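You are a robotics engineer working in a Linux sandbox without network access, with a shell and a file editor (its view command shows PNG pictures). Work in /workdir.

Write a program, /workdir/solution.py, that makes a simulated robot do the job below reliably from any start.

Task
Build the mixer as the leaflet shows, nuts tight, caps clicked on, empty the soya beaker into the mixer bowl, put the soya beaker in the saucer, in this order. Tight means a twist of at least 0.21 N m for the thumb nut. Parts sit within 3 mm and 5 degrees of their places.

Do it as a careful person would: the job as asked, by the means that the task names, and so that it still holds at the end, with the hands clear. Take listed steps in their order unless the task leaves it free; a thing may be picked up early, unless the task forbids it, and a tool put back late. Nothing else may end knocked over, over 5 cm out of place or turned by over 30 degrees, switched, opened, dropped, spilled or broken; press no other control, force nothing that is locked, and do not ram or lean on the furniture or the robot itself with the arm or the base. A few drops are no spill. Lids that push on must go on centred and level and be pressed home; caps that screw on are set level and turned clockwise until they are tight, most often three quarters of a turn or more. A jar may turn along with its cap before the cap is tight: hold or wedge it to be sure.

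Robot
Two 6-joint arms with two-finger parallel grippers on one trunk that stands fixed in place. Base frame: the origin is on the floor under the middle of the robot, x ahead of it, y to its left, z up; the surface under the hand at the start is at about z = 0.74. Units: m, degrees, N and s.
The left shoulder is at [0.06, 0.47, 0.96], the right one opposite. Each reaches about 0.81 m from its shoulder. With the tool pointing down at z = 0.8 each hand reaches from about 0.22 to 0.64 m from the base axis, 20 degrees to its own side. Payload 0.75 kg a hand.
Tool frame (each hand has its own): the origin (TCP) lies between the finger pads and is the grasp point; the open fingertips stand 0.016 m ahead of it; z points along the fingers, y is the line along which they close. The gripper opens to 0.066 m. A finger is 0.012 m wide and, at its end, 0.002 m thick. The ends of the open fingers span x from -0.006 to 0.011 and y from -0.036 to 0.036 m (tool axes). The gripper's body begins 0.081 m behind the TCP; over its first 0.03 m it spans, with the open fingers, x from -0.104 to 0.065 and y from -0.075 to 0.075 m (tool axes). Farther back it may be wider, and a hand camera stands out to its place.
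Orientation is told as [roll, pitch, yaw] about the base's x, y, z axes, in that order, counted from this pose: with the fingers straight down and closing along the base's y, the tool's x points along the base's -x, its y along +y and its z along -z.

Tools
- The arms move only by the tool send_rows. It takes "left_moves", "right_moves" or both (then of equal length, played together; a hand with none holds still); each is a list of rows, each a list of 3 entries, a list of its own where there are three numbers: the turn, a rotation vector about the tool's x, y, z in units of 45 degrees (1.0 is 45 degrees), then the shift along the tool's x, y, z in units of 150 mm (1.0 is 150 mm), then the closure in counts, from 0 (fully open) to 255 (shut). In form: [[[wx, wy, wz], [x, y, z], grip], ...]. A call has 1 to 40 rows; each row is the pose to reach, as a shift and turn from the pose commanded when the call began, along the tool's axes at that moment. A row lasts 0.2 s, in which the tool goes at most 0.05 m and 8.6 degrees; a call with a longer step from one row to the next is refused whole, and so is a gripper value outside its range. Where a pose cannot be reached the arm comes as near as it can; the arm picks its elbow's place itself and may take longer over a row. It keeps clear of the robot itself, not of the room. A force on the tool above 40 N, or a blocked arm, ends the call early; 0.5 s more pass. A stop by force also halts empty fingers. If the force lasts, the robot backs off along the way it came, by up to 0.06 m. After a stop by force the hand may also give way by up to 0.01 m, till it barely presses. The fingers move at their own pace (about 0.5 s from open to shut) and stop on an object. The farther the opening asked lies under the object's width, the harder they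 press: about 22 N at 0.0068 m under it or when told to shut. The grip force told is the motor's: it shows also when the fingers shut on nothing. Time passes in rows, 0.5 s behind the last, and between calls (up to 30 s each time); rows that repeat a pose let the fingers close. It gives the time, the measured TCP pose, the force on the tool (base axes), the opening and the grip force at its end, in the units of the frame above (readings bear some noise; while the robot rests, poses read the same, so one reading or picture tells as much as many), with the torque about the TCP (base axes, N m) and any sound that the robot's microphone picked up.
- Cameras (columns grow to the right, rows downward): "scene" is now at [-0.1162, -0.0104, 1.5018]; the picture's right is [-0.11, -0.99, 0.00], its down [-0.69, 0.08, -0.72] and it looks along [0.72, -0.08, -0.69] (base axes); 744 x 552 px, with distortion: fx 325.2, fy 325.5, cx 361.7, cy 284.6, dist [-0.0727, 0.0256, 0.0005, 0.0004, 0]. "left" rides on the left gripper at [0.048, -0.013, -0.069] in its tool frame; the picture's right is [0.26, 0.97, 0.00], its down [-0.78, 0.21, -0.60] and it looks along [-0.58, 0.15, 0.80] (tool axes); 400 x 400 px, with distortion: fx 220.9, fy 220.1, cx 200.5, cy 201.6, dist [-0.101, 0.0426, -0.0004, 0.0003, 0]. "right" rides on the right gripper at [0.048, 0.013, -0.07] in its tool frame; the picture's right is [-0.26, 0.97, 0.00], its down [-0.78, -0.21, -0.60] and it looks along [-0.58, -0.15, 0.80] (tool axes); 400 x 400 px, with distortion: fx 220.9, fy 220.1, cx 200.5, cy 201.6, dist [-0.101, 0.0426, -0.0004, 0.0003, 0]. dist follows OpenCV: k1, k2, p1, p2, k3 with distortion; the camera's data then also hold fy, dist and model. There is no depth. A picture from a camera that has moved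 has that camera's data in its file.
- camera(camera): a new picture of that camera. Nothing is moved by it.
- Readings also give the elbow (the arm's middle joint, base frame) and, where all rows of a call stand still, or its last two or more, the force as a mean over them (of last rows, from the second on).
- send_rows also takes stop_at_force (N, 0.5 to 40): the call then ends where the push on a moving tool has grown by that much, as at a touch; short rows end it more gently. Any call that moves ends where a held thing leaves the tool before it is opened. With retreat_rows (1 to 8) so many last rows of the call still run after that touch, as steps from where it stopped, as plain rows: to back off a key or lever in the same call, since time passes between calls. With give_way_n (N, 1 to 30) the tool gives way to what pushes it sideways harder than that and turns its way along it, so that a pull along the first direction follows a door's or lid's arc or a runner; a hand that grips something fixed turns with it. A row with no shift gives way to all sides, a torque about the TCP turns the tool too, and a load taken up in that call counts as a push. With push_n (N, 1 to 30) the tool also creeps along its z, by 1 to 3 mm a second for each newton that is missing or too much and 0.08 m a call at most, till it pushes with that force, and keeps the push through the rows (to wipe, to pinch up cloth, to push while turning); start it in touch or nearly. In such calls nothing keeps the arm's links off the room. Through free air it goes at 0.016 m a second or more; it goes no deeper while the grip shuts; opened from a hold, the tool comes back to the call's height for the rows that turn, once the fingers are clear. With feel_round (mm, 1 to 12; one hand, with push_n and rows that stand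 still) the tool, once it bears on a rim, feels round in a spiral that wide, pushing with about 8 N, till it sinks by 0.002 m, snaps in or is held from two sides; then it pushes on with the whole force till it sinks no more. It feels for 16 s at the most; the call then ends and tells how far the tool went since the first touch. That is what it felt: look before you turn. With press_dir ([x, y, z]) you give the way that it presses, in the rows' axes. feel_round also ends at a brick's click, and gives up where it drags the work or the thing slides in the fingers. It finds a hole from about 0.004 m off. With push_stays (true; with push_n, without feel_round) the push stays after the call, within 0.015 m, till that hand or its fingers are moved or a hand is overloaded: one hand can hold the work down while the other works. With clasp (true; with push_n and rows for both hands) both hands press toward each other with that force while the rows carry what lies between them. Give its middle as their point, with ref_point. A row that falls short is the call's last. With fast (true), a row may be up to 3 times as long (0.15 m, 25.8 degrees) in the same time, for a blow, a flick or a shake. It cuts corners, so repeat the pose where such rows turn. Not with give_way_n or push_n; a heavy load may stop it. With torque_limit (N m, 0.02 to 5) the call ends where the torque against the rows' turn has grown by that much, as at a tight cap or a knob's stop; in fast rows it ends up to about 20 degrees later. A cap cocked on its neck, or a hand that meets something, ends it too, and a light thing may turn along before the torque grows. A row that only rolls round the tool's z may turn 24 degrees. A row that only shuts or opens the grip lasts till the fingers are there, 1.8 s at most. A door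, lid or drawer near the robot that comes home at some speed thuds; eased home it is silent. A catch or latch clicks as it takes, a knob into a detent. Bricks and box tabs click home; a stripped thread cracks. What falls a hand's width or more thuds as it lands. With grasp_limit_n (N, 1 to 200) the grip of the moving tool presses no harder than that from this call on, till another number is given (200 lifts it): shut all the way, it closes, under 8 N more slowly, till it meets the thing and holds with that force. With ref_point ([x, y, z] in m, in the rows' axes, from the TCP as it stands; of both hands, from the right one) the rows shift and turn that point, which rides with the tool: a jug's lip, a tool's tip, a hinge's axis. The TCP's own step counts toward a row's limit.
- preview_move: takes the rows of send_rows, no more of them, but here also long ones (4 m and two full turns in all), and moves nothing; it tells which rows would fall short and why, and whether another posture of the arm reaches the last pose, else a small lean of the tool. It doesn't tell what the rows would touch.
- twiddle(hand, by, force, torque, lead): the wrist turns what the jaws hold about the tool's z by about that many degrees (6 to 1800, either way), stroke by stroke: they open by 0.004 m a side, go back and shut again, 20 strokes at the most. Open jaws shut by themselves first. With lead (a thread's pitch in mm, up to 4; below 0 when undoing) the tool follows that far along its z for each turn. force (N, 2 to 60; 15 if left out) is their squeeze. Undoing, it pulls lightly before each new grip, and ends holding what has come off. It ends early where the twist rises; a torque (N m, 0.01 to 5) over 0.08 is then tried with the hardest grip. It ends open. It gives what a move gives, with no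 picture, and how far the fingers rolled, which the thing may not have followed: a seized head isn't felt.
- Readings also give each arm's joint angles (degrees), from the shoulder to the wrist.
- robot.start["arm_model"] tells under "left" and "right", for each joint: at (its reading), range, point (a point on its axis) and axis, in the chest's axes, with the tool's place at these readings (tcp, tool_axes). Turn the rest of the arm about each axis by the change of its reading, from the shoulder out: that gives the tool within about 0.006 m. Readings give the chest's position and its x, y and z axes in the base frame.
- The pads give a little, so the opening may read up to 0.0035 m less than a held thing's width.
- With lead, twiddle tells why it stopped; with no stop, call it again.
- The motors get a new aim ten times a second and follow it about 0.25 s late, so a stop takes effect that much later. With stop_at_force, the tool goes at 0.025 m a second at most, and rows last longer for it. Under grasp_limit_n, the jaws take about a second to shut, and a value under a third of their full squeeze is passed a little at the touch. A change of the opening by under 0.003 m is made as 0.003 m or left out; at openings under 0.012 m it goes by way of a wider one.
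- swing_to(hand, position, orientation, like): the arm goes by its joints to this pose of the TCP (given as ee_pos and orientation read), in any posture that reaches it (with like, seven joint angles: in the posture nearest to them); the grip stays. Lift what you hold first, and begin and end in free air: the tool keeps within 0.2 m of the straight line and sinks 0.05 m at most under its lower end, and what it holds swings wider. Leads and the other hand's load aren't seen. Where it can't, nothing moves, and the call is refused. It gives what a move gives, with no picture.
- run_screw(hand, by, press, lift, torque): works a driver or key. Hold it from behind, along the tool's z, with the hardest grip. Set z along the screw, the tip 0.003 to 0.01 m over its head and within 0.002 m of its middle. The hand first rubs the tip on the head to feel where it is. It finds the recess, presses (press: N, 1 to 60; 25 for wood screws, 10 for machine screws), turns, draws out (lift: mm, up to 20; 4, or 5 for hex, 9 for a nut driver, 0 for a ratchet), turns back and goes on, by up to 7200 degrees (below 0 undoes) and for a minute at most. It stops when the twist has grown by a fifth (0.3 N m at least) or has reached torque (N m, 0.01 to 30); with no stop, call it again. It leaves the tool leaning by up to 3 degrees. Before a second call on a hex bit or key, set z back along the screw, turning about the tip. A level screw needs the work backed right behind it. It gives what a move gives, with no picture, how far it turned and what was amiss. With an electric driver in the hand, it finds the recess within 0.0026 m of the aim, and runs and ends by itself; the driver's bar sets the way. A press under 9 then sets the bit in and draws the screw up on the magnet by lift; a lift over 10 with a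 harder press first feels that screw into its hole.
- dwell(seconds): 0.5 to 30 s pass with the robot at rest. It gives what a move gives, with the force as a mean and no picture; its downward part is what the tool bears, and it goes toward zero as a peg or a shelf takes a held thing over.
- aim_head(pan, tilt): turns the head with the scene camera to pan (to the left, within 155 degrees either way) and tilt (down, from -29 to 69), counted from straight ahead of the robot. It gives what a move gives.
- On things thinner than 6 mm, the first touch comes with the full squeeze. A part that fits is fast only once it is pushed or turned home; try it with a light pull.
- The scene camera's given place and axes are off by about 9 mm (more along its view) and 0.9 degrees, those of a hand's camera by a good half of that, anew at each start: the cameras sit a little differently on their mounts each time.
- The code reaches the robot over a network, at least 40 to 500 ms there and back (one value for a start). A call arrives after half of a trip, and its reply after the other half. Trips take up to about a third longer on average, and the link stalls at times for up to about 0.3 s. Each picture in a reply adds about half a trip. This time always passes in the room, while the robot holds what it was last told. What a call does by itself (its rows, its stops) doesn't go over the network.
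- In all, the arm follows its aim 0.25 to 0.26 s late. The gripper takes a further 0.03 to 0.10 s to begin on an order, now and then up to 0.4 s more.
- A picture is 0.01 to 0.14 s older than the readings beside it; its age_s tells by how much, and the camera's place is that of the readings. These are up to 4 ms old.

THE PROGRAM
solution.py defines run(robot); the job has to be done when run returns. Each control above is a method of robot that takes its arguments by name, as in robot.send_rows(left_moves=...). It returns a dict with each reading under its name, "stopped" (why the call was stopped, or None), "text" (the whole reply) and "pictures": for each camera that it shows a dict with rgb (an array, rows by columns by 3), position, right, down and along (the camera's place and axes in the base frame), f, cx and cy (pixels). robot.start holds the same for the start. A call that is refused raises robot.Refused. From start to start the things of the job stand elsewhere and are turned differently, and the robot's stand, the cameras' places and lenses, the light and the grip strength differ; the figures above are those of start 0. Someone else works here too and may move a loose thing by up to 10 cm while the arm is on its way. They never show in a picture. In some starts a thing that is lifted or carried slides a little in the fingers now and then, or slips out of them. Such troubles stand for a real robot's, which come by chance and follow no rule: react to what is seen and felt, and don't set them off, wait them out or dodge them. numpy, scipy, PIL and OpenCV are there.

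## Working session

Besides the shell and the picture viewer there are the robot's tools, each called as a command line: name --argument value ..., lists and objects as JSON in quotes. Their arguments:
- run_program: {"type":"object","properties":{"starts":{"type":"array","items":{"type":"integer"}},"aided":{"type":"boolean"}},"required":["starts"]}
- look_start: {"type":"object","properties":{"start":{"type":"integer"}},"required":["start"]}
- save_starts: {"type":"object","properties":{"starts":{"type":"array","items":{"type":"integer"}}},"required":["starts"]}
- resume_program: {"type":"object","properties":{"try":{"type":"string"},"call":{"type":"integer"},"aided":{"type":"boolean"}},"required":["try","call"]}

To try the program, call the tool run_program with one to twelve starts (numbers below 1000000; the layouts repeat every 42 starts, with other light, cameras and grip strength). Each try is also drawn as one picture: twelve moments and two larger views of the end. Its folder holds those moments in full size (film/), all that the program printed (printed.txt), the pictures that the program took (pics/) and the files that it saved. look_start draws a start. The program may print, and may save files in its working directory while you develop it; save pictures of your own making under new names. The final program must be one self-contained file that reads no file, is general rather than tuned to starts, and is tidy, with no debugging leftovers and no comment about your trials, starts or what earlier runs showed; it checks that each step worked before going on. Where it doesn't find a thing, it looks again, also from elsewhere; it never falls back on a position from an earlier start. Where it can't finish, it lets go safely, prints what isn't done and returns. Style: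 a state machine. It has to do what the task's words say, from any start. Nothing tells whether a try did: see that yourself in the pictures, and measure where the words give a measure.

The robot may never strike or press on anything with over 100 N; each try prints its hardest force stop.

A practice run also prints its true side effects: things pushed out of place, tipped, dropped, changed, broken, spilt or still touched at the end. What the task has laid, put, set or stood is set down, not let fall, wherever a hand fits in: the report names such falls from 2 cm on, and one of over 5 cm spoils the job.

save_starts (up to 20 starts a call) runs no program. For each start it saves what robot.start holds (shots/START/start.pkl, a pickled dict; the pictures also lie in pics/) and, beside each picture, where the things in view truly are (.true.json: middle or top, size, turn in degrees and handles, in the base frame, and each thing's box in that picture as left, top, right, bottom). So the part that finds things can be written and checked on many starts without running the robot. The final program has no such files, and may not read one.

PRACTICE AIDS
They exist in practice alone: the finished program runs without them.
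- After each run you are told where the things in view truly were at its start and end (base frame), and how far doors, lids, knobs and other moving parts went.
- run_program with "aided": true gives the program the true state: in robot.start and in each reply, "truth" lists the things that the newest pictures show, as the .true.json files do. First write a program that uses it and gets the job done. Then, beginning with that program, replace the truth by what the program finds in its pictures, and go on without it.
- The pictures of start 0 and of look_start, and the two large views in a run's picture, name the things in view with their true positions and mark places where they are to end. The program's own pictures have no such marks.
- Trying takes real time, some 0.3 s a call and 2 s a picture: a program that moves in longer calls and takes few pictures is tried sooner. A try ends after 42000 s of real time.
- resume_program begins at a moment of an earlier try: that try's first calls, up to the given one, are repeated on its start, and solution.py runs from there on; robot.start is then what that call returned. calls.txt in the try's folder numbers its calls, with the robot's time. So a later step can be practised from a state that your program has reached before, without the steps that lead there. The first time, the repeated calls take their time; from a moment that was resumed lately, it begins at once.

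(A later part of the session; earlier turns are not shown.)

```bash
cd /workdir && cat src/a_geom.py src/b_shape.py src/c_picture.py src/d_parts.py
```

```text
import cv2
import numpy as np
from scipy.spatial import ConvexHull
from scipy.spatial.transform import Rotation

# ---------------------------------------------------------------------------
# Geometry
# ---------------------------------------------------------------------------

MM = 1e-3
DEG = np.pi / 180
TABLE_Z = 0.74
UP = np.array([0.0, 0.0, 1.0])
TOOL_DOWN = np.diag([-1.0, 1.0, -1.0])


def unit(v):
    v = np.asarray(v, float)
    return v / np.maximum(np.linalg.norm(v, axis=-1, keepdims=True), 1e-12)


def norm(v):
    return float(np.linalg.norm(v))


def wrap(angle, period=2 * np.pi):
    return (angle + period / 2) % period - period / 2


def cross(a, b):
    a, b = np.asarray(a), np.asarray(b)
    return a[..., [1, 2, 0]] * b[..., [2, 0, 1]] - a[..., [2, 0, 1]] * b[..., [1, 2, 0]]


def skew(v):
    return np.array([[0, -v[2], v[1]], [v[2], 0, -v[0]], [-v[1], v[0], 0]])


def rot_x(a):
    c, s = np.cos(a), np.sin(a)
    return np.array([[1, 0, 0], [0, c, -s], [0, s, c]])


def rot_y(a):
    c, s = np.cos(a), np.sin(a)
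    return np.array([[c, 0, s], [0, 1, 0], [-s, 0, c]])


def rot_z(a):
    c, s = np.cos(a), np.sin(a)
    return np.array([[c, -s, 0], [s, c, 0], [0, 0, 1]])


def rot_exp(w):
    return cv2.Rodrigues(np.asarray(w, float))[0]


def rot_log(R):
    return Rotation.from_matrix(R).as_rotvec()


def rot_between(a, b):
    """The smallest rotation that takes direction a to direction b."""
    a, b = unit(a), unit(b)
    return rot_exp(unit(cross(a, b)) * np.arctan2(norm(cross(a, b)), a @ b))


def angle_between(a, b):
    return float(np.arccos(np.clip(unit(a) @ unit(b), -1, 1)))


def heading(v):
    return float(np.arctan2(v[1], v[0]))


def pose(R=None, p=(0, 0, 0)):
    T = np.eye(4)
    if R is not None:
        T[:3, :3] = R
    T[:3, 3] = p
    return T


def inv(T):
    return pose(T[:3, :3].T, -T[:3, :3].T @ T[:3, 3])


def apply(T, points):
    return np.asarray(points) @ T[:3, :3].T + T[:3, 3]


def nudged(T, d):
    """T shifted by d[:3] and turned by d[3:] about its own origin, in its parent's axes."""
    return pose(rot_exp(d[3:]) @ T[:3, :3], T[:3, 3] + d[:3])


def pose_gap(A, B):
    """The nudge that takes B to A."""
    return np.r_[A[:3, 3] - B[:3, 3], rot_log(A[:3, :3] @ B[:3, :3].T)]


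def twist_map(R, origin):
    """Maps a nudge about origin, told in the axes R, to a twist about the base origin."""
    A = np.zeros((6, 6))
    A[:3, :3] = A[3:, 3:] = R
    A[:3, 3:] = skew(origin) @ R
    return A


# ---------------------------------------------------------------------------
# Shapes: unions of convex solids, with the edges that a camera can see
# ---------------------------------------------------------------------------

class Shape:
    """A rigid shape, built in millimetres from convex polyhedra and turned pieces."""

    def __init__(self, step=1.0):
        self.step = step
        self.pieces = []
        self.markings = []
        self.cones = []
        self.solids = []
        self.corners = []

    def _edge(self, points, tangent, n1, n2, material, bevel, crease):
        count = len(points)
        spacing = norm(points[1] - points[0]) if count > 1 else self.step
        self.pieces.append(np.column_stack(
            [points * MM] + [np.broadcast_to(v, (count, 3)) for v in (tangent, n1, n2)] +
            [np.full(count, v) for v in (spacing * MM, bevel * MM, MATERIALS.index(material),
                                         crease, len(self.pieces))]))

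    def _solid(self, points, hollow=False):
        planes = ConvexHull(points * MM).equations
        planes = planes[np.unique(np.round(planes, 5) + 0.0, axis=0, return_index=True)[1]]
        self.solids.append((planes[np.argsort(-planes[:, 2])], hollow))
        self.corners.append(points * MM)

    def hull(self, points, material, bevel=0.0, creases=False):
        points = np.array(points, float)
        self._solid(points)
        hull = ConvexHull(points)
        for i, (face, neighbours) in enumerate(zip(hull.simplices, hull.neighbors)):
            for k, j in enumerate(neighbours):
                n1, n2 = hull.equations[i, :3], hull.equations[j, :3]
                if material and j > i and n1 @ n2 < 0.995:
                    a, b = points[np.delete(face, k)]
                    count = max(2, int(norm(b - a) / self.step))
                    along = (np.arange(count) + 0.5)[:, None] / count
                    self._edge(a + along * (b - a), unit(b - a), n1, n2, material, bevel, creases)
        return self

    def box(self, x, y, z, material, **style):
        return self.hull([(a, b, c) for a in x for b in y for c in z], material, **style)

    def turned(self, profile, material, x=0.0, bevel=0.0, creases=(), solid=True, hollow=False):
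        """profile: (radius, z) points from the underside outwards, up and inwards again."""
        profile = np.array(profile, float)
        centre = np.array([x, 0.0, 0.0])
        sides = unit(np.diff(profile, axis=0)[:, ::-1] * [1, -1])
        for k in range(1, len(profile) - 1):
            r, z = profile[k]
            count = max(24, int(2 * np.pi * r / self.step))
            a = np.arange(count) * 2 * np.pi / count
            out = np.column_stack([np.cos(a), np.sin(a), 0 * a])
            n1, n2 = (out * s[0] + UP * s[1] for s in sides[k - 1:k + 1])
            self._edge(centre + out * r + UP * z, cross(UP, out), n1, n2, material, bevel, k in creases)
            if not solid:
                self.markings.append(len(self.pieces) - 1)
        for (low, high), side in zip(zip(profile, profile[1:]), sides):
            if side[0] > 0.3:
                self.cones.append((centre * MM, low * MM, high * MM, side, MATERIALS.index(material)))
        if solid:
            a = np.arange(16) * np.pi / 8
            self._solid(np.vstack([centre + np.column_stack([r * np.cos(a), r * np.sin(a), z + 0 * a])
                                   for r, z in profile if r > 0]), hollow)
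        return self

    def finish(self):
        """Drops the edge samples that lie in the joints between solids."""
        edges = np.vstack(self.pieces)
        keep = np.ones(len(edges), bool)
        for sign in (1, -1):
            probe = edges[:, :3] + sign * 0.4 * MM * (edges[:, 6:9] - edges[:, 9:12])
            for planes, hollow in self.solids:
                if not hollow:
                    keep &= (probe @ planes[:, :3].T + planes[:, 3]).max(1) > -0.1 * MM
        self.edges = edges[keep | np.isin(edges[:, 16], self.markings)]
        self.corners = np.vstack(self.corners)
        self.centre = (self.corners.min(0) + self.corners.max(0)) / 2
        self.radius = np.linalg.norm(self.corners - self.centre, axis=1).max()
        return self

    def outline(self, eye):
        """Edge samples that face the eye: point, tangent, outward, spacing, material, crease, id."""
        E = self.edges
        view = unit(eye - E[:, :3])
        f1, f2 = (view * E[:, 6:9]).sum(1), (view * E[:, 9:12]).sum(1)
        rim = f1 * f2 < 0
        crease = (np.minimum(f1, f2) > 0.2) & (E[:, 15] > 0)
        E, view, crease = E[rim | crease], view[rim | crease], crease[rim | crease]
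        middle = E[:, 6:9] + E[:, 9:12]
        out = unit(cross(E[:, 3:6], view))
        out *= np.sign((out * middle).sum(1, keepdims=True))
        inset = middle / (1.05 + (E[:, 6:9] * E[:, 9:12]).sum(1, keepdims=True))
        points = E[:, :3] + E[:, 13:14] * (np.where(crease[:, None], unit(middle), out) - inset)
        rows = [np.column_stack([points, E[:, 3:6], out, E[:, 12], E[:, 14], crease, E[:, 16]])]
        for k, (centre, low, high, side, material) in enumerate(self.cones):
            d = eye - centre
            cosine = (side @ low - side[1] * d[2]) / (side[0] * max(np.hypot(d[0], d[1]), 1e-6))
            if abs(cosine) < 0.99:
                count = max(1, int(norm(high - low) / (self.step * MM)))
                r, z = (low + (np.arange(count) + 0.5)[:, None] / count * (high - low)).T
                for a in heading(d) + np.arccos(cosine) * np.array([1, -1]):
                    radial = np.array([np.cos(a), np.sin(a), 0])
                    fixed = np.r_[UP * side[0] - radial * side[1], radial * side[0] + UP * side[1],
                                  norm(high - low) / count, material, 0, -1 - k]
                    rows.append(np.column_stack([centre + np.outer(r, radial) + np.outer(z, UP),
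                                                 np.tile(fixed, (count, 1))]))
        return np.vstack(rows)

    def hides(self, eye, points, margin):
        """Which points the shape, grown by margin, hides from the eye (all in its own frame)."""
        hidden = np.zeros(len(points), bool)
        ray = points - eye
        t = np.clip(ray @ (self.centre - eye) / (ray * ray).sum(1), 0, 1)
        near = np.linalg.norm(eye + t[:, None] * ray - self.centre, axis=1) < self.radius + abs(margin)
        if not near.any():
            return hidden
        for planes, hollow in self.solids:
            start = planes[:, :3] @ eye + planes[:, 3] - margin
            rate = ray[near] @ planes[:, :3].T
            t = -start / np.where(np.abs(rate) < 1e-12, 1e-12, rate)
            entry = np.where(rate < 0, t, -np.inf)
            leave = np.where(rate >= 0, t, np.inf).min(1)
            hit = np.maximum(entry.max(1), 0) < np.minimum(leave, 1)
            if hollow:
                hit &= ~((leave > 1) & ((entry.argmax(1) == 0) | (entry.max(1) < 0)))
            hidden[near] |= hit
        return hidden
# ---------------------------------------------------------------------------
# Pictures: colours, edges, and fitting a shape to them
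# ---------------------------------------------------------------------------

def soft(x, low, high):
    return np.clip((x - low) / (high - low), 0, 1)


# How much a pixel looks like a material, from its redness, yellowness and lightness
# (logarithms, counted from the colour of the table).
LOOKS = {
    "green": lambda red, yellow, light: soft(red, -0.15, -0.55),
    "black": lambda red, yellow, light: soft(light, -0.5, -1.1) * soft(np.abs(red + 0.15), 0.45, 0.25),
    "brass": lambda red, yellow, light: soft(yellow, 0.2, 0.6) * soft(red, 0.55, 0.35),
    "red": lambda red, yellow, light: soft(red, 0.4, 0.9) * soft(yellow, 0.5, 0.2),
    "orange": lambda red, yellow, light: soft(red, 0.25, 0.6) * soft(yellow, 0.2, 0.6),
    "blue": lambda red, yellow, light: soft(yellow, -0.4, -0.8),
    "wood": lambda red, yellow, light: soft(red, 0.08, 0.3),
    "white": lambda red, yellow, light: soft(yellow, -0.05, -0.2) * soft(light, -0.7, -0.3) * soft(red, -0.4, -0.25),
    "steel": lambda red, yellow, light: soft(yellow, -0.05, -0.25) * soft(light, -1.2, -0.7) * soft(red, -0.4, -0.25),
}
MATERIALS = list(LOOKS)


def blur(image, sigma):
    return cv2.GaussianBlur(image, (0, 0), sigma)


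def slopes(image):
    return (cv2.Sobel(image, cv2.CV_32F, dx, 1 - dx, scale=0.125) for dx in (1, 0))


def sample(image, pixels):
    pixels = pixels.astype(np.float32)
    return cv2.remap(image, pixels[..., 0], pixels[..., 1], cv2.INTER_LINEAR, borderMode=cv2.BORDER_REPLICATE)


class Picture:
    def __init__(self, data):
        self.rgb = blur(data["rgb"].astype(np.float32), 0.6)
        self.height, self.width = self.rgb.shape[:2]
        self.focal = np.array([data["f"], data.get("fy", data["f"])])
        self.middle = np.array([data["cx"], data["cy"]])
        self.dist = np.array(data.get("dist", np.zeros(5)), float)
        axes = np.column_stack([data["right"], data["down"], data["along"]])
        self.given_pose = pose(Rotation.from_matrix(axes).as_matrix(), data["position"])
        self.covered = np.zeros((self.height, self.width), np.uint8)
        self.cache = {}

    def balance(self, table_colour):
        """Tells colours relative to the table's, which cancels the light and the colour cast."""
        self.level = self.rgb / table_colour.astype(np.float32)
        r, g, b = cv2.split(np.log(self.level + 0.04))
        self.tones = r - g, g - b, (r + g + b) / 3

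    def project(self, points):
        xy = points[..., :2] / np.maximum(points[..., 2:], 1e-3)
        r2 = np.minimum((xy * xy).sum(-1, keepdims=True), 3.0)
        k1, k2, p1, p2, k3 = self.dist
        gain = 1 + r2 * (k1 + r2 * (k2 + r2 * k3)) + 2 * np.clip(xy, -2, 2) @ [[p2], [p1]]
        return (xy * gain + r2 * [p2, p1]) * self.focal + self.middle

    def rays(self, pixels):
        K = np.array([[self.focal[0], 0, self.middle[0]], [0, self.focal[1], self.middle[1]], [0, 0, 1]])
        xy = cv2.undistortPoints(np.asarray(pixels, float).reshape(-1, 1, 2), K, self.dist)[:, 0]
        return np.column_stack([xy, np.ones(len(xy))])

    def shows(self, pixels, border=3):
        u, v = pixels[..., 0], pixels[..., 1]
        inside = (u > border) & (u < self.width - border) & (v > border) & (v < self.height - border)
        return inside & (self.covered[np.where(inside, v, 0).astype(int), np.where(inside, u, 0).astype(int)] == 0)

    def looks(self, material):
        if material not in self.cache:
            self.cache[material] = LOOKS[MATERIALS[material]](*self.tones).astype(np.float32)
        return self.cache[material]

    def edge_field(self, material, scale):
        """Per pixel: the material's step (two channels) and the edges' doubled direction (two)."""
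        if "grain" not in self.cache:
            gx, gy = slopes(self.level)
            xx, xy, yy = ((a * b).mean(2) for a, b in ((gx, gx), (gx, gy), (gy, gy)))
            total = xx + yy + (0.012 + 0.03 * self.level.mean(2)) ** 2
            self.cache["grain"] = np.dstack([xx - yy, 2 * xy]) * ((self.covered == 0) / total)[..., None]
        if (material, scale) not in self.cache:
            step = np.dstack(list(slopes(self.looks(material)))) * (self.covered == 0)[..., None]
            field = np.dstack([-step * 2.5 * np.hypot(scale, 1.0), self.cache["grain"] * np.hypot(scale / 1.6, 1.0)])
            self.cache[material, scale] = blur(field.astype(np.float32), scale)
        return self.cache[material, scale]


class Contour:
    """The visible edges of a shape at pose T in the camera's frame, as they fall in a picture."""

    def __init__(self, picture, shape, T, blockers=(), most=220):
        eye = inv(T)[:3, 3]
        rows = shape.outline(eye)
        points = apply(T, rows[:, :3])
        pixels = picture.project(points)
        run = picture.project(points + rows[:, 3:6] @ T[:3, :3].T * 1e-4) - pixels
        length = np.linalg.norm(run, axis=1) * rows[:, 9] / 1e-4
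        length *= (points[:, 2] > 0.02) & picture.shows(pixels)
        spacing = max(1.3, length.sum() / (1.6 * most))
        pick = np.flatnonzero(np.diff(np.r_[0.5, 0.5 + np.cumsum(length) / spacing].astype(int)))
        if len(pick):
            beside = rows[pick, :3] + rows[pick, 6:9] * 0.6 * MM
            hidden = shape.hides(eye, beside + unit(eye - beside) * MM, 0.0)
            for other, at, margin in blockers:
                back = inv(at)
                lifted = points[pick] - unit(points[pick]) * (3 * margin + MM)
                hidden |= other.hides(back[:3, 3], apply(back, lifted), margin)
            pick = pick[~hidden]
        rows, self.points, self.pixels = rows[pick], points[pick], pixels[pick]
        self.count = len(pick)
        self.weight = np.maximum(length[pick], spacing)
        self.material, self.crease, self.edge = rows[:, 10].astype(int), rows[:, 11] > 0, rows[:, 12]
        pull = np.stack([picture.project(self.points + d * 1e-5) - self.pixels for d in np.eye(3)], 2) / 1e-5
        self.normal = unit(run[pick][:, ::-1] * [1, -1])
        outward = np.einsum("nij,nj->ni", pull, rows[:, 6:9] @ T[:3, :3].T)
        self.normal *= np.sign((self.normal * outward).sum(1, keepdims=True))
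        self.motion = np.concatenate([pull, cross((self.points - T[:3, 3])[:, None], pull)], 2)
        self.jacobian = np.einsum("ni,nij->nj", self.normal, self.motion)


class Fit:
    """A shape's pose in a picture, with the information on it and how well the edges bear it out."""
    REACH = np.arange(-7, 7.1, 0.5)
    SCALES = (1.0, 2.0, 4.0, 8.0)
    FEWEST = 10

    def __init__(self, picture, shape, prior, spread, blockers=()):
        self.picture, self.shape, self.blockers = picture, shape, blockers
        self.prior, self.stiffness = prior, np.linalg.inv(spread + 1e-12 * np.eye(6))
        self.pose, self.support, self.likeness, self.length, self.surprise = prior, 0.0, 0.0, 0.0, 0.0
        self.rng = np.random.default_rng(0)
        start = self.search(spread)
        if start is not None:
            self.refine(start)

    def contour(self, T, most=220):
        contour = Contour(self.picture, self.shape, T, self.blockers, most)
        return contour if contour.count >= self.FEWEST else None

    def search(self, spread):
        """A random search that narrows from the prior's spread down to about a pixel."""
        T, contour = self.prior, self.contour(self.prior, 90)
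        if contour is None:
            return None
        moves = np.einsum("nia,nib->ab", contour.motion, contour.motion) / contour.count
        width = np.sqrt(np.trace(moves @ spread))
        size = np.sqrt(contour.pixels.var(0).sum())
        cloud, turn = spread * 1.7, 0
        while width > 1.0:
            scale = max(s for s in self.SCALES if s <= max(1.0, min(width / 2.5, size / 2.5)))
            count = int(np.clip(25 * (width / scale) ** 2, 350, 4000))
            tries = self.rng.standard_normal((count, 6)) @ np.linalg.cholesky(cloud + 1e-14 * np.eye(6)).T
            tries[0] = 0
            off = tries + pose_gap(T, self.prior)
            cost = 0.5 * ((off @ self.stiffness) * off).sum(1)
            T = nudged(T, tries[np.argmax(30 * self.scores(contour, tries, scale) - cost)])
            width, turn = min(width * 0.6, 3 * scale), turn + 1
            cloud = np.linalg.inv(self.stiffness + 3 * moves / width ** 2)
            if turn % 2:
                contour, anchor = self.contour(T, 90), T
                if contour is None:
                    return None
            else:
                contour.pixels = contour.pixels + contour.motion @ pose_gap(T, anchor)
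        return T

    def scores(self, contour, tries, scale):
        pixels = contour.pixels + (tries @ contour.motion.reshape(-1, 6).T).reshape(len(tries), -1, 2)
        nx, ny = contour.normal.T
        share = np.where(contour.crease, 0.0, 0.65)
        taste = np.column_stack([share * nx, share * ny, 0.5 * (nx * nx - ny * ny), nx * ny])
        answer = np.zeros(pixels.shape[:2])
        for material in np.unique(contour.material):
            these = contour.material == material
            field = sample(self.picture.edge_field(material, scale), pixels[:, these])
            answer[:, these] = np.einsum("tnc,nc->tn", field, taste[these])
        answer = np.where(self.picture.shows(pixels, 1), np.clip(answer, -0.2, 1.0), 0.15)
        return answer @ contour.weight / contour.weight.sum()

    def profiles(self, contour):
        """Along each normal: the strength of an edge, and the material's look inside and outside it."""
        pixels = contour.pixels[:, None] + contour.normal[:, None] * self.REACH[:, None]
        colour = sample(self.picture.level, pixels)
        change = np.sqrt(((colour[:, 4:-2] - colour[:, 2:-4]) ** 2).mean(2))
        strength = change / (0.012 + 0.03 * colour[:, 3:-3].mean(2))
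        look = np.zeros(pixels.shape[:2])
        for material in np.unique(contour.material):
            these = contour.material == material
            look[these] = sample(self.picture.looks(material), pixels[these])
        inner, outer = look[:, :-6], look[:, 6:]
        gate = np.where(contour.crease[:, None], 0.5, 0.25 + 0.75 * np.clip(inner - outer, 0, 1))
        shape = change * np.sqrt(gate)
        peak = (shape[:, 1:-1] >= shape[:, :-2]) & (shape[:, 1:-1] > shape[:, 2:])
        bend = np.minimum(shape[:, 2:] + shape[:, :-2] - 2 * shape[:, 1:-1], -1e-9)
        place = self.REACH[4:-4] + np.clip(0.25 * (shape[:, :-2] - shape[:, 2:]) / bend, -0.25, 0.25)
        trust = (soft(strength, 0.5, 2.0) * (0.6 + 0.4 * soft(strength, 2.0, 10.0)))[:, 1:-1] * peak
        return place, trust, gate[:, 1:-1], inner[:, 1:-1]

    def refine(self, T):
        for windows in ((2.0, 1.4, 1.0), (1.0, 0.7, 0.7)):
            contour = self.contour(T)
            if contour is None:
                return
            place, trust, gate, inner = self.profiles(contour)
            J, rows = contour.jacobian, np.arange(contour.count)
            apart = np.linalg.norm(contour.pixels[:, None] - contour.pixels, axis=2)
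            model_error = 0.12 * MM * self.picture.focal[0] / contour.points[:, 2].mean()
            shared = (0.2 ** 2 * (1 + contour.normal @ contour.normal.T) + (0.25 ** 2 + model_error ** 2) *
                      (contour.edge[:, None] == contour.edge) * np.exp(-apart / 25))
            step, off = np.zeros(6), pose_gap(T, self.prior)
            for window in windows:
                miss = place - (J @ step)[:, None]
                vote = trust * gate / (1 + (miss / (1.5 * window)) ** 2) ** 2
                best = vote.argmax(1)
                found, weight = place[rows, best], vote[rows, best]
                solved = np.linalg.solve(shared + np.diag((0.5 * window) ** 2 / (weight + 1e-6)), J)
                self.information, pull = J.T @ solved, solved.T @ found
                step = np.linalg.solve(self.information + self.stiffness, pull - self.stiffness @ off)
            T = nudged(T, step)
        self.pose, self.pull = T, pull - self.information @ step
        miss = np.abs(place - (J @ step)[:, None])
        share = contour.weight / contour.weight.sum()
        self.support = share @ (soft(trust, 0.1, 0.5) * soft(miss, 1.6, 0.8)).max(1)
        self.likeness = share @ inner[rows, miss.argmin(1)]
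        self.length = contour.weight.sum()
        self.surprise = float(np.sqrt((off + step) @ self.stiffness @ (off + step)))
        self.seen, self.found, self.votes = contour, found, weight
# ---------------------------------------------------------------------------
# The shapes of the hand and of the things of the job (millimetres)
# ---------------------------------------------------------------------------

def finger_shape(gap):
    """Both fingers in the tool frame; only the edges near the tips are exact."""
    shape = Shape(0.5)
    tip = [(9.0, 0, 16), (-0.9, 0, 16), (9.0, 1.7, 16), (-0.9, 1.7, 16)]
    waist = [(16.8, 4.9, -30), (-17.2, 4.5, -30), (18.1, 22.1, -30), (-13, 22.1, -30)]
    knuckle = [(x, y, z) for x, z in ((17.5, -34), (23, -39), (25, -47), (23, -56), (16, -66), (-8, -40))
               for y in (0.1 * (16 - z), 42)]
    root = [(x, y, z) for x, z in ((16, -28), (-16.5, -28), (-28, -56), (-28, -85), (16, -85))
            for y in (0.1 * (16 - z), 21)]
    for side in (1, -1):
        for points, material in ((tip + waist, "black"), (knuckle, None), (root, None)):
            shape.hull([(x, side * (y + gap / 2 / MM), z) for x, y, z in points], material)
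    return shape.finish()
```

```bash
cd /workdir && cat src/e_estimator.py src/f_arm.py src/g_sight.py
```

```text
# ---------------------------------------------------------------------------
# One Kalman filter over the arms' errors, the cameras' mounts and the things' poses
# ---------------------------------------------------------------------------

def variances(shift_mm, turn_deg):
    return np.diag(np.r_[np.broadcast_to(shift_mm, 3) * MM, np.broadcast_to(turn_deg, 3) * DEG] ** 2)


class Estimator:
    """Also stands for the base frame, the root of all frames."""

    def __init__(self):
        self.P = np.zeros((0, 0))
        self.members = []

    def enrol(self, member, covariance):
        index = slice(len(self.P), len(self.P) + len(covariance))
        self.P = np.pad(self.P, (0, len(covariance)))
        self.P[index, index] = covariance
        self.members.append(member)
        return index

    def locate(self):
        return np.eye(4), np.zeros((6, len(self.P)))

    def spread(self, A):
        return A @ self.P @ A.T

    def correct(self, A, information, pull):
        PA = self.P @ A.T
        gain = PA @ np.linalg.inv(np.eye(len(A)) + information @ A @ PA)
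        self.P -= gain @ information @ PA.T
        self.P = (self.P + self.P.T) / 2
        step = gain @ pull
        for member in self.members:
            member.shift(step[member.index])

    def replace(self, index, A):
        """Redefines the states at index as A times the present states."""
        F = np.eye(len(self.P))
        F[index] = A
        self.P = F @ self.P @ F.T


class Frame:
    """An estimated pose that rides on a parent: the base, a hand or another thing."""

    def __init__(self, estimator, parent, local, covariance):
        self.estimator, self.parent, self.local = estimator, parent, local
        self.index = estimator.enrol(self, covariance)

    def shift(self, step):
        self.local = nudged(self.local, step)

    def locate(self):
        """The pose in the base frame, and its twist for each state of the filter."""
        outer, J = self.parent.locate()
        T = outer @ self.local
        J[:, self.index] += twist_map(outer[:3, :3], T[:3, 3])
        return T, J

    @property
    def pose(self):
        return self.locate()[0]

    def attach(self, parent):
        self.local, A = relative(self, parent)
        self.estimator.replace(self.index, A)
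        self.parent = parent

    def loosen(self, covariance):
        self.estimator.P[self.index, self.index] += covariance

    def reset(self, parent, local, covariance):
        self.parent, self.local = parent, local
        self.estimator.replace(self.index, 0)
        self.loosen(covariance)


def relative(frame, viewer):
    """The pose of frame in viewer's frame, and its nudge for each state of the filter."""
    (T, J), (outer, Jo) = frame.locate(), viewer.locate()
    return inv(outer) @ T, np.linalg.solve(twist_map(outer[:3, :3], T[:3, 3]), J - Jo)


# ---------------------------------------------------------------------------
# The arms: kinematics, and moves that allow for the joints' play
# ---------------------------------------------------------------------------

class Setback(Exception):
    """A step did not work as meant; the state machine decides how to go on."""


def orientation_matrix(roll_pitch_yaw):
    return Rotation.from_euler("xyz", roll_pitch_yaw, degrees=True).as_matrix() @ TOOL_DOWN


def raised(T, height):
    return pose(T[:3, :3], T[:3, 3] + UP * height)


class Arm:
    UPPER, CRANKED, FOREARM, HAND = 0.30585, 11.227 * DEG, 0.3, 0.1998
    LOWEST = np.radians([-120, -95, 14, -150, 18, -168])
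    HIGHEST = np.radians([120, 66, 165, 150, 120, 168])
    OFFSETS = np.radians([1.0, 0.4, 0.5, 2.6, 2.0, 2.6])
    WANDER = np.radians([0.04, 0.04, 0.06, 0.08, 0.08, 0.08])
    SCATTER = np.radians([0.09, 0.1, 0.1, 0.05, 0.07, 0.05])
    TURN_SCATTER = np.radians([0.17, 0.35, 0.25, 0.1, 0.12, 0.1])
    OPENING = 0.066

    def __init__(self, robot, estimator, side):
        self.robot, self.estimator, self.side = robot, estimator, side
        self.sign = 1 if side == "right" else -1
        self.shoulder = np.array([0.06, -0.47 * self.sign, 0.96])
        self.errors = np.zeros(15)
        self.index = estimator.enrol(self, np.diag(np.r_[self.OFFSETS, self.WANDER, 0.005, 0.005, 0.001] ** 2))
        self.q = None
        self.read(robot.start)
        self.command, self.sense = self.q.copy(), np.zeros(6)
        self.grip, self.held = 0, None

    # Kinematics. Joint vectors are readings; poses are true ones, as far as the filter knows.

    def chain(self, q):
        """The nominal tool pose, and each joint's axis and a point on it."""
        turret = rot_z(q[0])
        elbow = self.shoulder + (turret @ rot_y(q[1] + self.CRANKED))[:, 2] * self.UPPER
        forearm = turret @ rot_y(q[1] + q[2])
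        wrist = elbow + forearm[:, 2] * self.FOREARM
        rolled = forearm @ rot_z(q[3])
        R = rolled @ rot_y(q[4]) @ rot_z(q[5])
        axes = np.array([UP, turret[:, 1], turret[:, 1], forearm[:, 2], rolled[:, 1], R[:, 2]])
        points = np.array([self.shoulder, self.shoulder, elbow, wrist, wrist, wrist])
        return pose(R, wrist + R[:, 2] * self.HAND), axes, points

    def inverse(self, T):
        w = T[:3, 3] - T[:3, 2] * self.HAND - self.shoulder
        a, b, d = self.UPPER, self.FOREARM, norm(w)
        lift = np.arccos(np.clip((a * a + d * d - b * b) / (2 * a * d), -1, 1))
        bend = np.arccos(np.clip((d * d - a * a - b * b) / (2 * a * b), -1, 1))
        q1, q2, q3 = heading(w), angle_between(w, UP) - lift - self.CRANKED, bend + self.CRANKED
        M = (rot_z(q1) @ rot_y(q2 + q3)).T @ T[:3, :3]
        return np.array([q1, q2, q3, heading(M[:, 2]), angle_between(M[:, 2], UP), np.arctan2(M[2, 1], -M[2, 0])])

    def shift(self, step):
        self.errors += step

    def tool_at(self, q):
        T = self.chain(q + self.errors[:6] + self.errors[6:12])[0]
        T[:3, 3] += self.errors[12:]
        return T

    @property
    def pose(self):
        return self.tool_at(self.q)

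    def locate(self):
        _, axes, points = self.chain(self.q + self.errors[:6])
        twists = np.vstack([cross(points + self.errors[12:], axes).T, axes.T])
        J = self.estimator.locate()[1]
        J[:, self.index] = np.hstack([twists, twists, np.eye(6, 3)])
        return self.pose, J

    def solve(self, T, margin=0.0):
        """The readings at which the tool truly is at T, or None if it can't get there."""
        q = self.inverse(pose(T[:3, :3], T[:3, 3] - self.errors[12:])) - self.errors[:6] - self.errors[6:12]
        return q if (q > self.LOWEST + margin).all() and (q < self.HIGHEST - margin).all() else None

    # Readings

    def note(self, T):
        """Takes in a read tool pose; the part of the arm's error that wanders fades with travel."""
        q = self.inverse(T)
        if self.q is not None:
            keep = np.exp(-norm(q - self.q) / (40 * DEG) - 0.01)
            wander = slice(self.index.start + 6, self.index.start + 12)
            self.errors[6:12] *= keep
            self.estimator.replace(wander, keep * np.eye(len(self.estimator.P))[wander])
            self.estimator.P[wander, wander] += (1 - keep ** 2) * np.diag(self.WANDER ** 2)
        self.q = q

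    def read(self, reply):
        side = self.side
        self.read_pose = pose(orientation_matrix(reply[side + "_orientation"]), reply[side + "_ee_pos"])
        self.gap, self.force = reply[side + "_finger_gap"], np.array(reply[side + "_ft_force"])
        self.note(self.read_pose)
        return reply

    # Moves

    def play(self, q):
        """How far the readings rest from the command after moving upward and after moving downward."""
        T, axes, points = self.chain(q)
        wrist_load = cross(T[:3, 2] * 0.085, -7.4 * UP) @ axes[3:].T
        shoulder_load = 16 * np.hypot(*(points[3] - self.shoulder)[:2])
        sag = np.r_[0, 0.6 + 0.085 * shoulder_load, 0.4, 0.8 * wrist_load]
        half = np.array([0.2, 0.5 + 0.06 * shoulder_load, 0.45, 0.19, 0.25, 0.22])
        return (sag - half) * DEG, (sag + half) * DEG

    def commands_along(self, path):
        """Commands that make the readings follow path; a joint that turns round first takes up its play."""
        commands, last, command = [], self.q, self.command
        for q in path:
            moving = np.abs(q - last) > 0.02 * DEG
            turning = moving & (np.sign(q - last) != self.sense)
            self.sense = np.where(moving, np.sign(q - last), self.sense)
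            lag = np.where(self.sense > 0, *self.play(q))
            if not commands:
                idle = np.ptp([last] + list(path), axis=0) <= 0.02 * DEG
                self.sense[idle] = 0
                command = np.where(idle, last - np.mean(self.play(q), axis=0), command)
                commands.append(np.where(turning, last - lag, command))
            command = np.where(moving, q - lag, command)
            commands.append(command)
            last = np.where(moving, q, last)
        return commands

    def rows_for(self, commands):
        """Splits the commands into steps that a row may take."""
        steps, last = [], self.command
        for q in commands:
            gap = pose_gap(self.chain(q)[0], self.chain(last)[0])
            count = int(max(norm(gap[:3]) / 0.046, norm(gap[3:]) / (8.0 * DEG))) + 1
            steps += [last + (q - last) * (k + 1) / count for k in range(count)]
            last = q
        return steps

    def send(self, commands, **options):
        """Plays joint commands; returns the last reply."""
        steps = self.rows_for(commands)
        while True:
            batch, steps = steps[:40], steps[40:]
            back = inv(self.chain(self.command)[0])
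            rows = [[list(rot_log(D[:3, :3]) / (45 * DEG)), list(D[:3, 3] / 0.15), self.grip]
                    for D in (back @ self.chain(q)[0] for q in batch)]
            reply = self.read(self.robot.send_rows(**{self.side + "_moves": rows}, **options))
            self.command = batch[-1]
            self.stopped = reply["stopped"] or next((key for key in reply if "out of reach" in key), None)
            if self.stopped:
                self.rebase()
            if self.stopped or not steps:
                return reply

    def rebase(self):
        """After a stop, the robot counts its rows from where the tool stands."""
        self.command, self.sense = self.q.copy(), np.zeros(6)

    def follow(self, path, rest=1, contact=False, **options):
        """Moves along a path of readings. In free air, where it ends tells where the command lies."""
        before = self.q
        commands = self.commands_along(path)
        reply = self.send(commands + commands[-1:] * rest, **options)
        if not self.stopped and not contact and np.abs(self.q - before).max() > 1.5 * DEG:
            rising, falling = self.play(self.q)
            lag = np.clip(self.q - self.command, rising, falling)
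            driven = (self.q - before) * self.sense > 0.06 * DEG
            self.command = self.q - np.where(driven, np.where(self.sense > 0, rising, falling), lag)
        return reply

    def straight(self, goal, step=0.02, start=None):
        """Readings along the straight way to goal, or None."""
        start = self.pose if start is None else start
        gap = pose_gap(goal, start)
        count = int(max(norm(gap[:3]), norm(gap[3:]) * 0.2) / step) + 1
        path = [self.solve(nudged(start, gap * (k + 1) / count), -2 * DEG) for k in range(count)]
        return None if any(q is None for q in path) else path

    def move(self, goal, step=0.02, **options):
        path = self.straight(goal, step)
        if path is None:
            raise Setback("a straight move is out of reach")
        return self.follow(path, **options)

    def trim(self, goal, point, allowed):
        """The change of readings that best brings a point of the tool to its place in goal.

        Every joint that moves adds scatter, the more so if it turns round, so few are used."""
        T = self.pose
        at = apply(T, point)
        miss = np.r_[apply(goal, point) - at, pose_gap(goal, T)[3:]] / allowed
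        _, axes, points = self.chain(self.q)
        J = np.vstack([cross(axes, at - points).T, axes.T]) / allowed[:, None]
        best = miss @ miss, np.zeros(6)
        for choice in range(1, 64):
            free, dq = [j for j in range(6) if choice >> j & 1], np.zeros(6)
            dq[free] = np.linalg.lstsq(J[:, free], miss, rcond=1e-3)[0]
            scatter = np.where(dq * self.sense > 0, self.SCATTER, self.TURN_SCATTER)
            cost = norm(J @ dq - miss) ** 2 + norm((J * scatter)[:, free]) ** 2
            if cost < best[0]:
                best = cost, dq
        return miss, best[1]

    def settle(self, goal, point=(0, 0, 0), across=0.6 * MM, along=2 * MM, lean=1.0 * DEG, tries=5):
        allowed = np.array([across, across, along, lean, lean, lean])
        for _ in range(tries):
            miss, dq = self.trim(goal, point, allowed)
            if max(norm(miss[:2]), np.abs(miss[2:]).max()) < 1 or not dq.any():
                return True
            self.follow([self.q + dq])
            if self.stopped:
                break
        return False

    def set_grip(self, gap, rows=1, **options):
        self.grip = int(np.clip(round(255 * (1 - gap / self.OPENING)), 0, 255))
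        return self.send([self.command] * rows, **options)

    def swing(self, T):
        """A long move through free air that also puts the command at a known place."""
        angles = Rotation.from_matrix(T[:3, :3] @ TOOL_DOWN).as_euler("xyz", degrees=True)
        self.read(self.robot.swing_to(hand=self.side, position=list(T[:3, 3]), orientation=list(angles)))
        self.command, self.sense = self.inverse(T), np.zeros(6)


# ---------------------------------------------------------------------------
# Cameras, and what their pictures tell the filter
# ---------------------------------------------------------------------------

def in_work_area(points):
    x, y = points[..., 0], points[..., 1]
    return (x > 0.2) & (x < 0.86) & (y > -0.74) & (y < 0.5)


class Camera(Frame):
    def __init__(self, robot, estimator, name, arm=None):
        self.robot, self.name, self.arm = robot, name, arm
        given = Picture(robot.camera(camera=name)["pictures"][name]).given_pose
        self.given_mount = inv(arm.read_pose) @ given if arm else given
        lateral, axial, turn = (3.5, 7.0, 0.4) if arm else (6.0, 11.0, 0.6)
        axes = np.kron(np.eye(2), self.given_mount[:3, :3])
        covariance = axes @ variances([lateral, lateral, axial], turn) @ axes.T
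        super().__init__(estimator, arm or estimator, self.given_mount, covariance)
        self.table_colours = []

    def pose_for(self, picture):
        return self.arm.tool_at(picture.q) @ self.local if self.arm else self.local

    def on_plane(self, picture, pixels, height):
        """Where the pixels' rays meet a level plane; far outside the room if they don't."""
        T = self.pose_for(picture)
        rays = picture.rays(pixels) @ T[:3, :3].T
        return T[:3, 3] + rays * ((height - T[2, 3]) / np.minimum(rays[:, 2:], -1e-6))

    def shoot(self):
        picture = Picture(self.robot.camera(camera=self.name)["pictures"][self.name])
        picture.camera = self
        if self.arm:
            self.arm.note(picture.given_pose @ inv(self.given_mount))
            picture.q = self.arm.q
            self.cover_fingers(picture)
        self.balance(picture)
        return picture

    def cover_fingers(self, picture):
        v, u = np.mgrid[0.5:picture.height:2, 0.5:picture.width:2]
        far = apply(self.local, picture.rays(np.column_stack([u.ravel(), v.ravel()])))
        mask = finger_shape(self.arm.gap).hides(self.local[:3, 3], far, 0.0).reshape(u.shape)
        mask = cv2.resize(mask.astype(np.uint8), (picture.width, picture.height), interpolation=cv2.INTER_NEAREST)
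        picture.covered = cv2.dilate(mask, cv2.getStructuringElement(cv2.MORPH_ELLIPSE, (7, 7)))

    def balance(self, picture):
        """Takes the table's colour as the commonest one in the work area, checked against earlier pictures."""
        pixels = np.mgrid[4:picture.width:4, 4:picture.height:4].reshape(2, -1).T
        pixels = pixels[in_work_area(self.on_plane(picture, pixels, TABLE_Z)) & picture.shows(pixels)]
        logs = np.log(picture.rgb[pixels[:, 1], pixels[:, 0]] + 2)
        logs = logs[logs.mean(1) > np.log(35)]
        guess = np.median(self.table_colours or logs, axis=0)
        for _ in range(3):
            alike = logs[(np.abs(np.diff(logs - guess, axis=1)).max(1) < 0.09)]
            if len(alike) < 300:
                break
            guess = np.median(alike, axis=0)
        else:
            self.table_colours.append(guess)
        picture.balance(np.exp((guess + np.median(self.table_colours or [guess], axis=0)) / 2))

    def calibrate(self, picture):
        """Fixes the camera's mount by where the fingers show."""
        covered, picture.covered = picture.covered, np.zeros_like(picture.covered)
        T, A = relative(self.arm, self)
        fit = Fit(picture, finger_shape(self.arm.gap), T, self.estimator.spread(A) + variances(0.3, 0.05))
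        picture.covered, picture.cache = covered, {}
        if fit.support > 0.7:
            self.estimator.correct(A, fit.information, fit.pull + fit.information @ pose_gap(fit.pose, T))
            self.cover_fingers(picture)
        return fit.support > 0.7


class Thing(Frame):
    """A thing of the job. It lies about (its parent is the base), is held, or sits in the mixer."""

    def __init__(self, estimator, name, shape):
        super().__init__(estimator, estimator, np.eye(4), np.zeros((6, 6)))
        self.name, self.shape = name, shape
        self.known, self.missed = False, 0

    @property
    def loose(self):
        return self.parent is self.estimator

    @property
    def held(self):
        return isinstance(self.parent, Arm)

    @property
    def middle(self):
        return apply(self.pose, self.shape.centre)

    def slack(self):
        """How it may have shifted unnoticed, in its parent's axes."""
        if self.loose:
            return variances([1.5, 1.5, 0.1], [0.05, 0.05, 1.0])
        return variances([1.0, 0.3, 1.0], [0.7, 1.5, 0.7]) if self.held else variances([0.5, 0.5, 1.0], [0.3, 0.3, 1.0])


def blockers_for(thing, things, viewpoint):
    """The other things that may stand in the way of seeing thing, in the camera's frame."""
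    back = inv(viewpoint)
    target = apply(back, thing.middle)
    blockers = []
    for other in things:
        if other is not thing and other.known:
            T = back @ other.pose
            centre = apply(T, other.shape.centre)
            along = np.clip(centre @ target / (target @ target), 0, 1)
            if norm(centre - along * target) < other.shape.radius + thing.shape.radius:
                blockers.append((other.shape, T, 0.8 * MM))
    return blockers


def observe(picture, thing, things):
    """Fits a thing in a fresh picture and tells the filter. Returns True, False, or None if out of view."""
    camera, estimator = picture.camera, thing.estimator
    T, A = relative(thing, camera)
    slack = A[:, thing.index] @ thing.slack() @ A[:, thing.index].T
    fit = Fit(picture, thing.shape, T, estimator.spread(A) + slack, blockers_for(thing, things, camera.pose))
    thing.fit = fit
    if fit.length < 25:
        return None
    if fit.support < 0.45 or fit.surprise > 5:
        thing.missed += 1
        return False
    H = fit.information
    pull = fit.pull + H @ pose_gap(fit.pose, T)
    thing.loosen(thing.slack() * 0.002)
    if pull @ np.linalg.pinv(H + H @ estimator.spread(A) @ H, rcond=1e-10) @ pull > 30:
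        thing.loosen(thing.slack() * 4)
    estimator.correct(A, H, pull)
    thing.missed = 0
    return True
```

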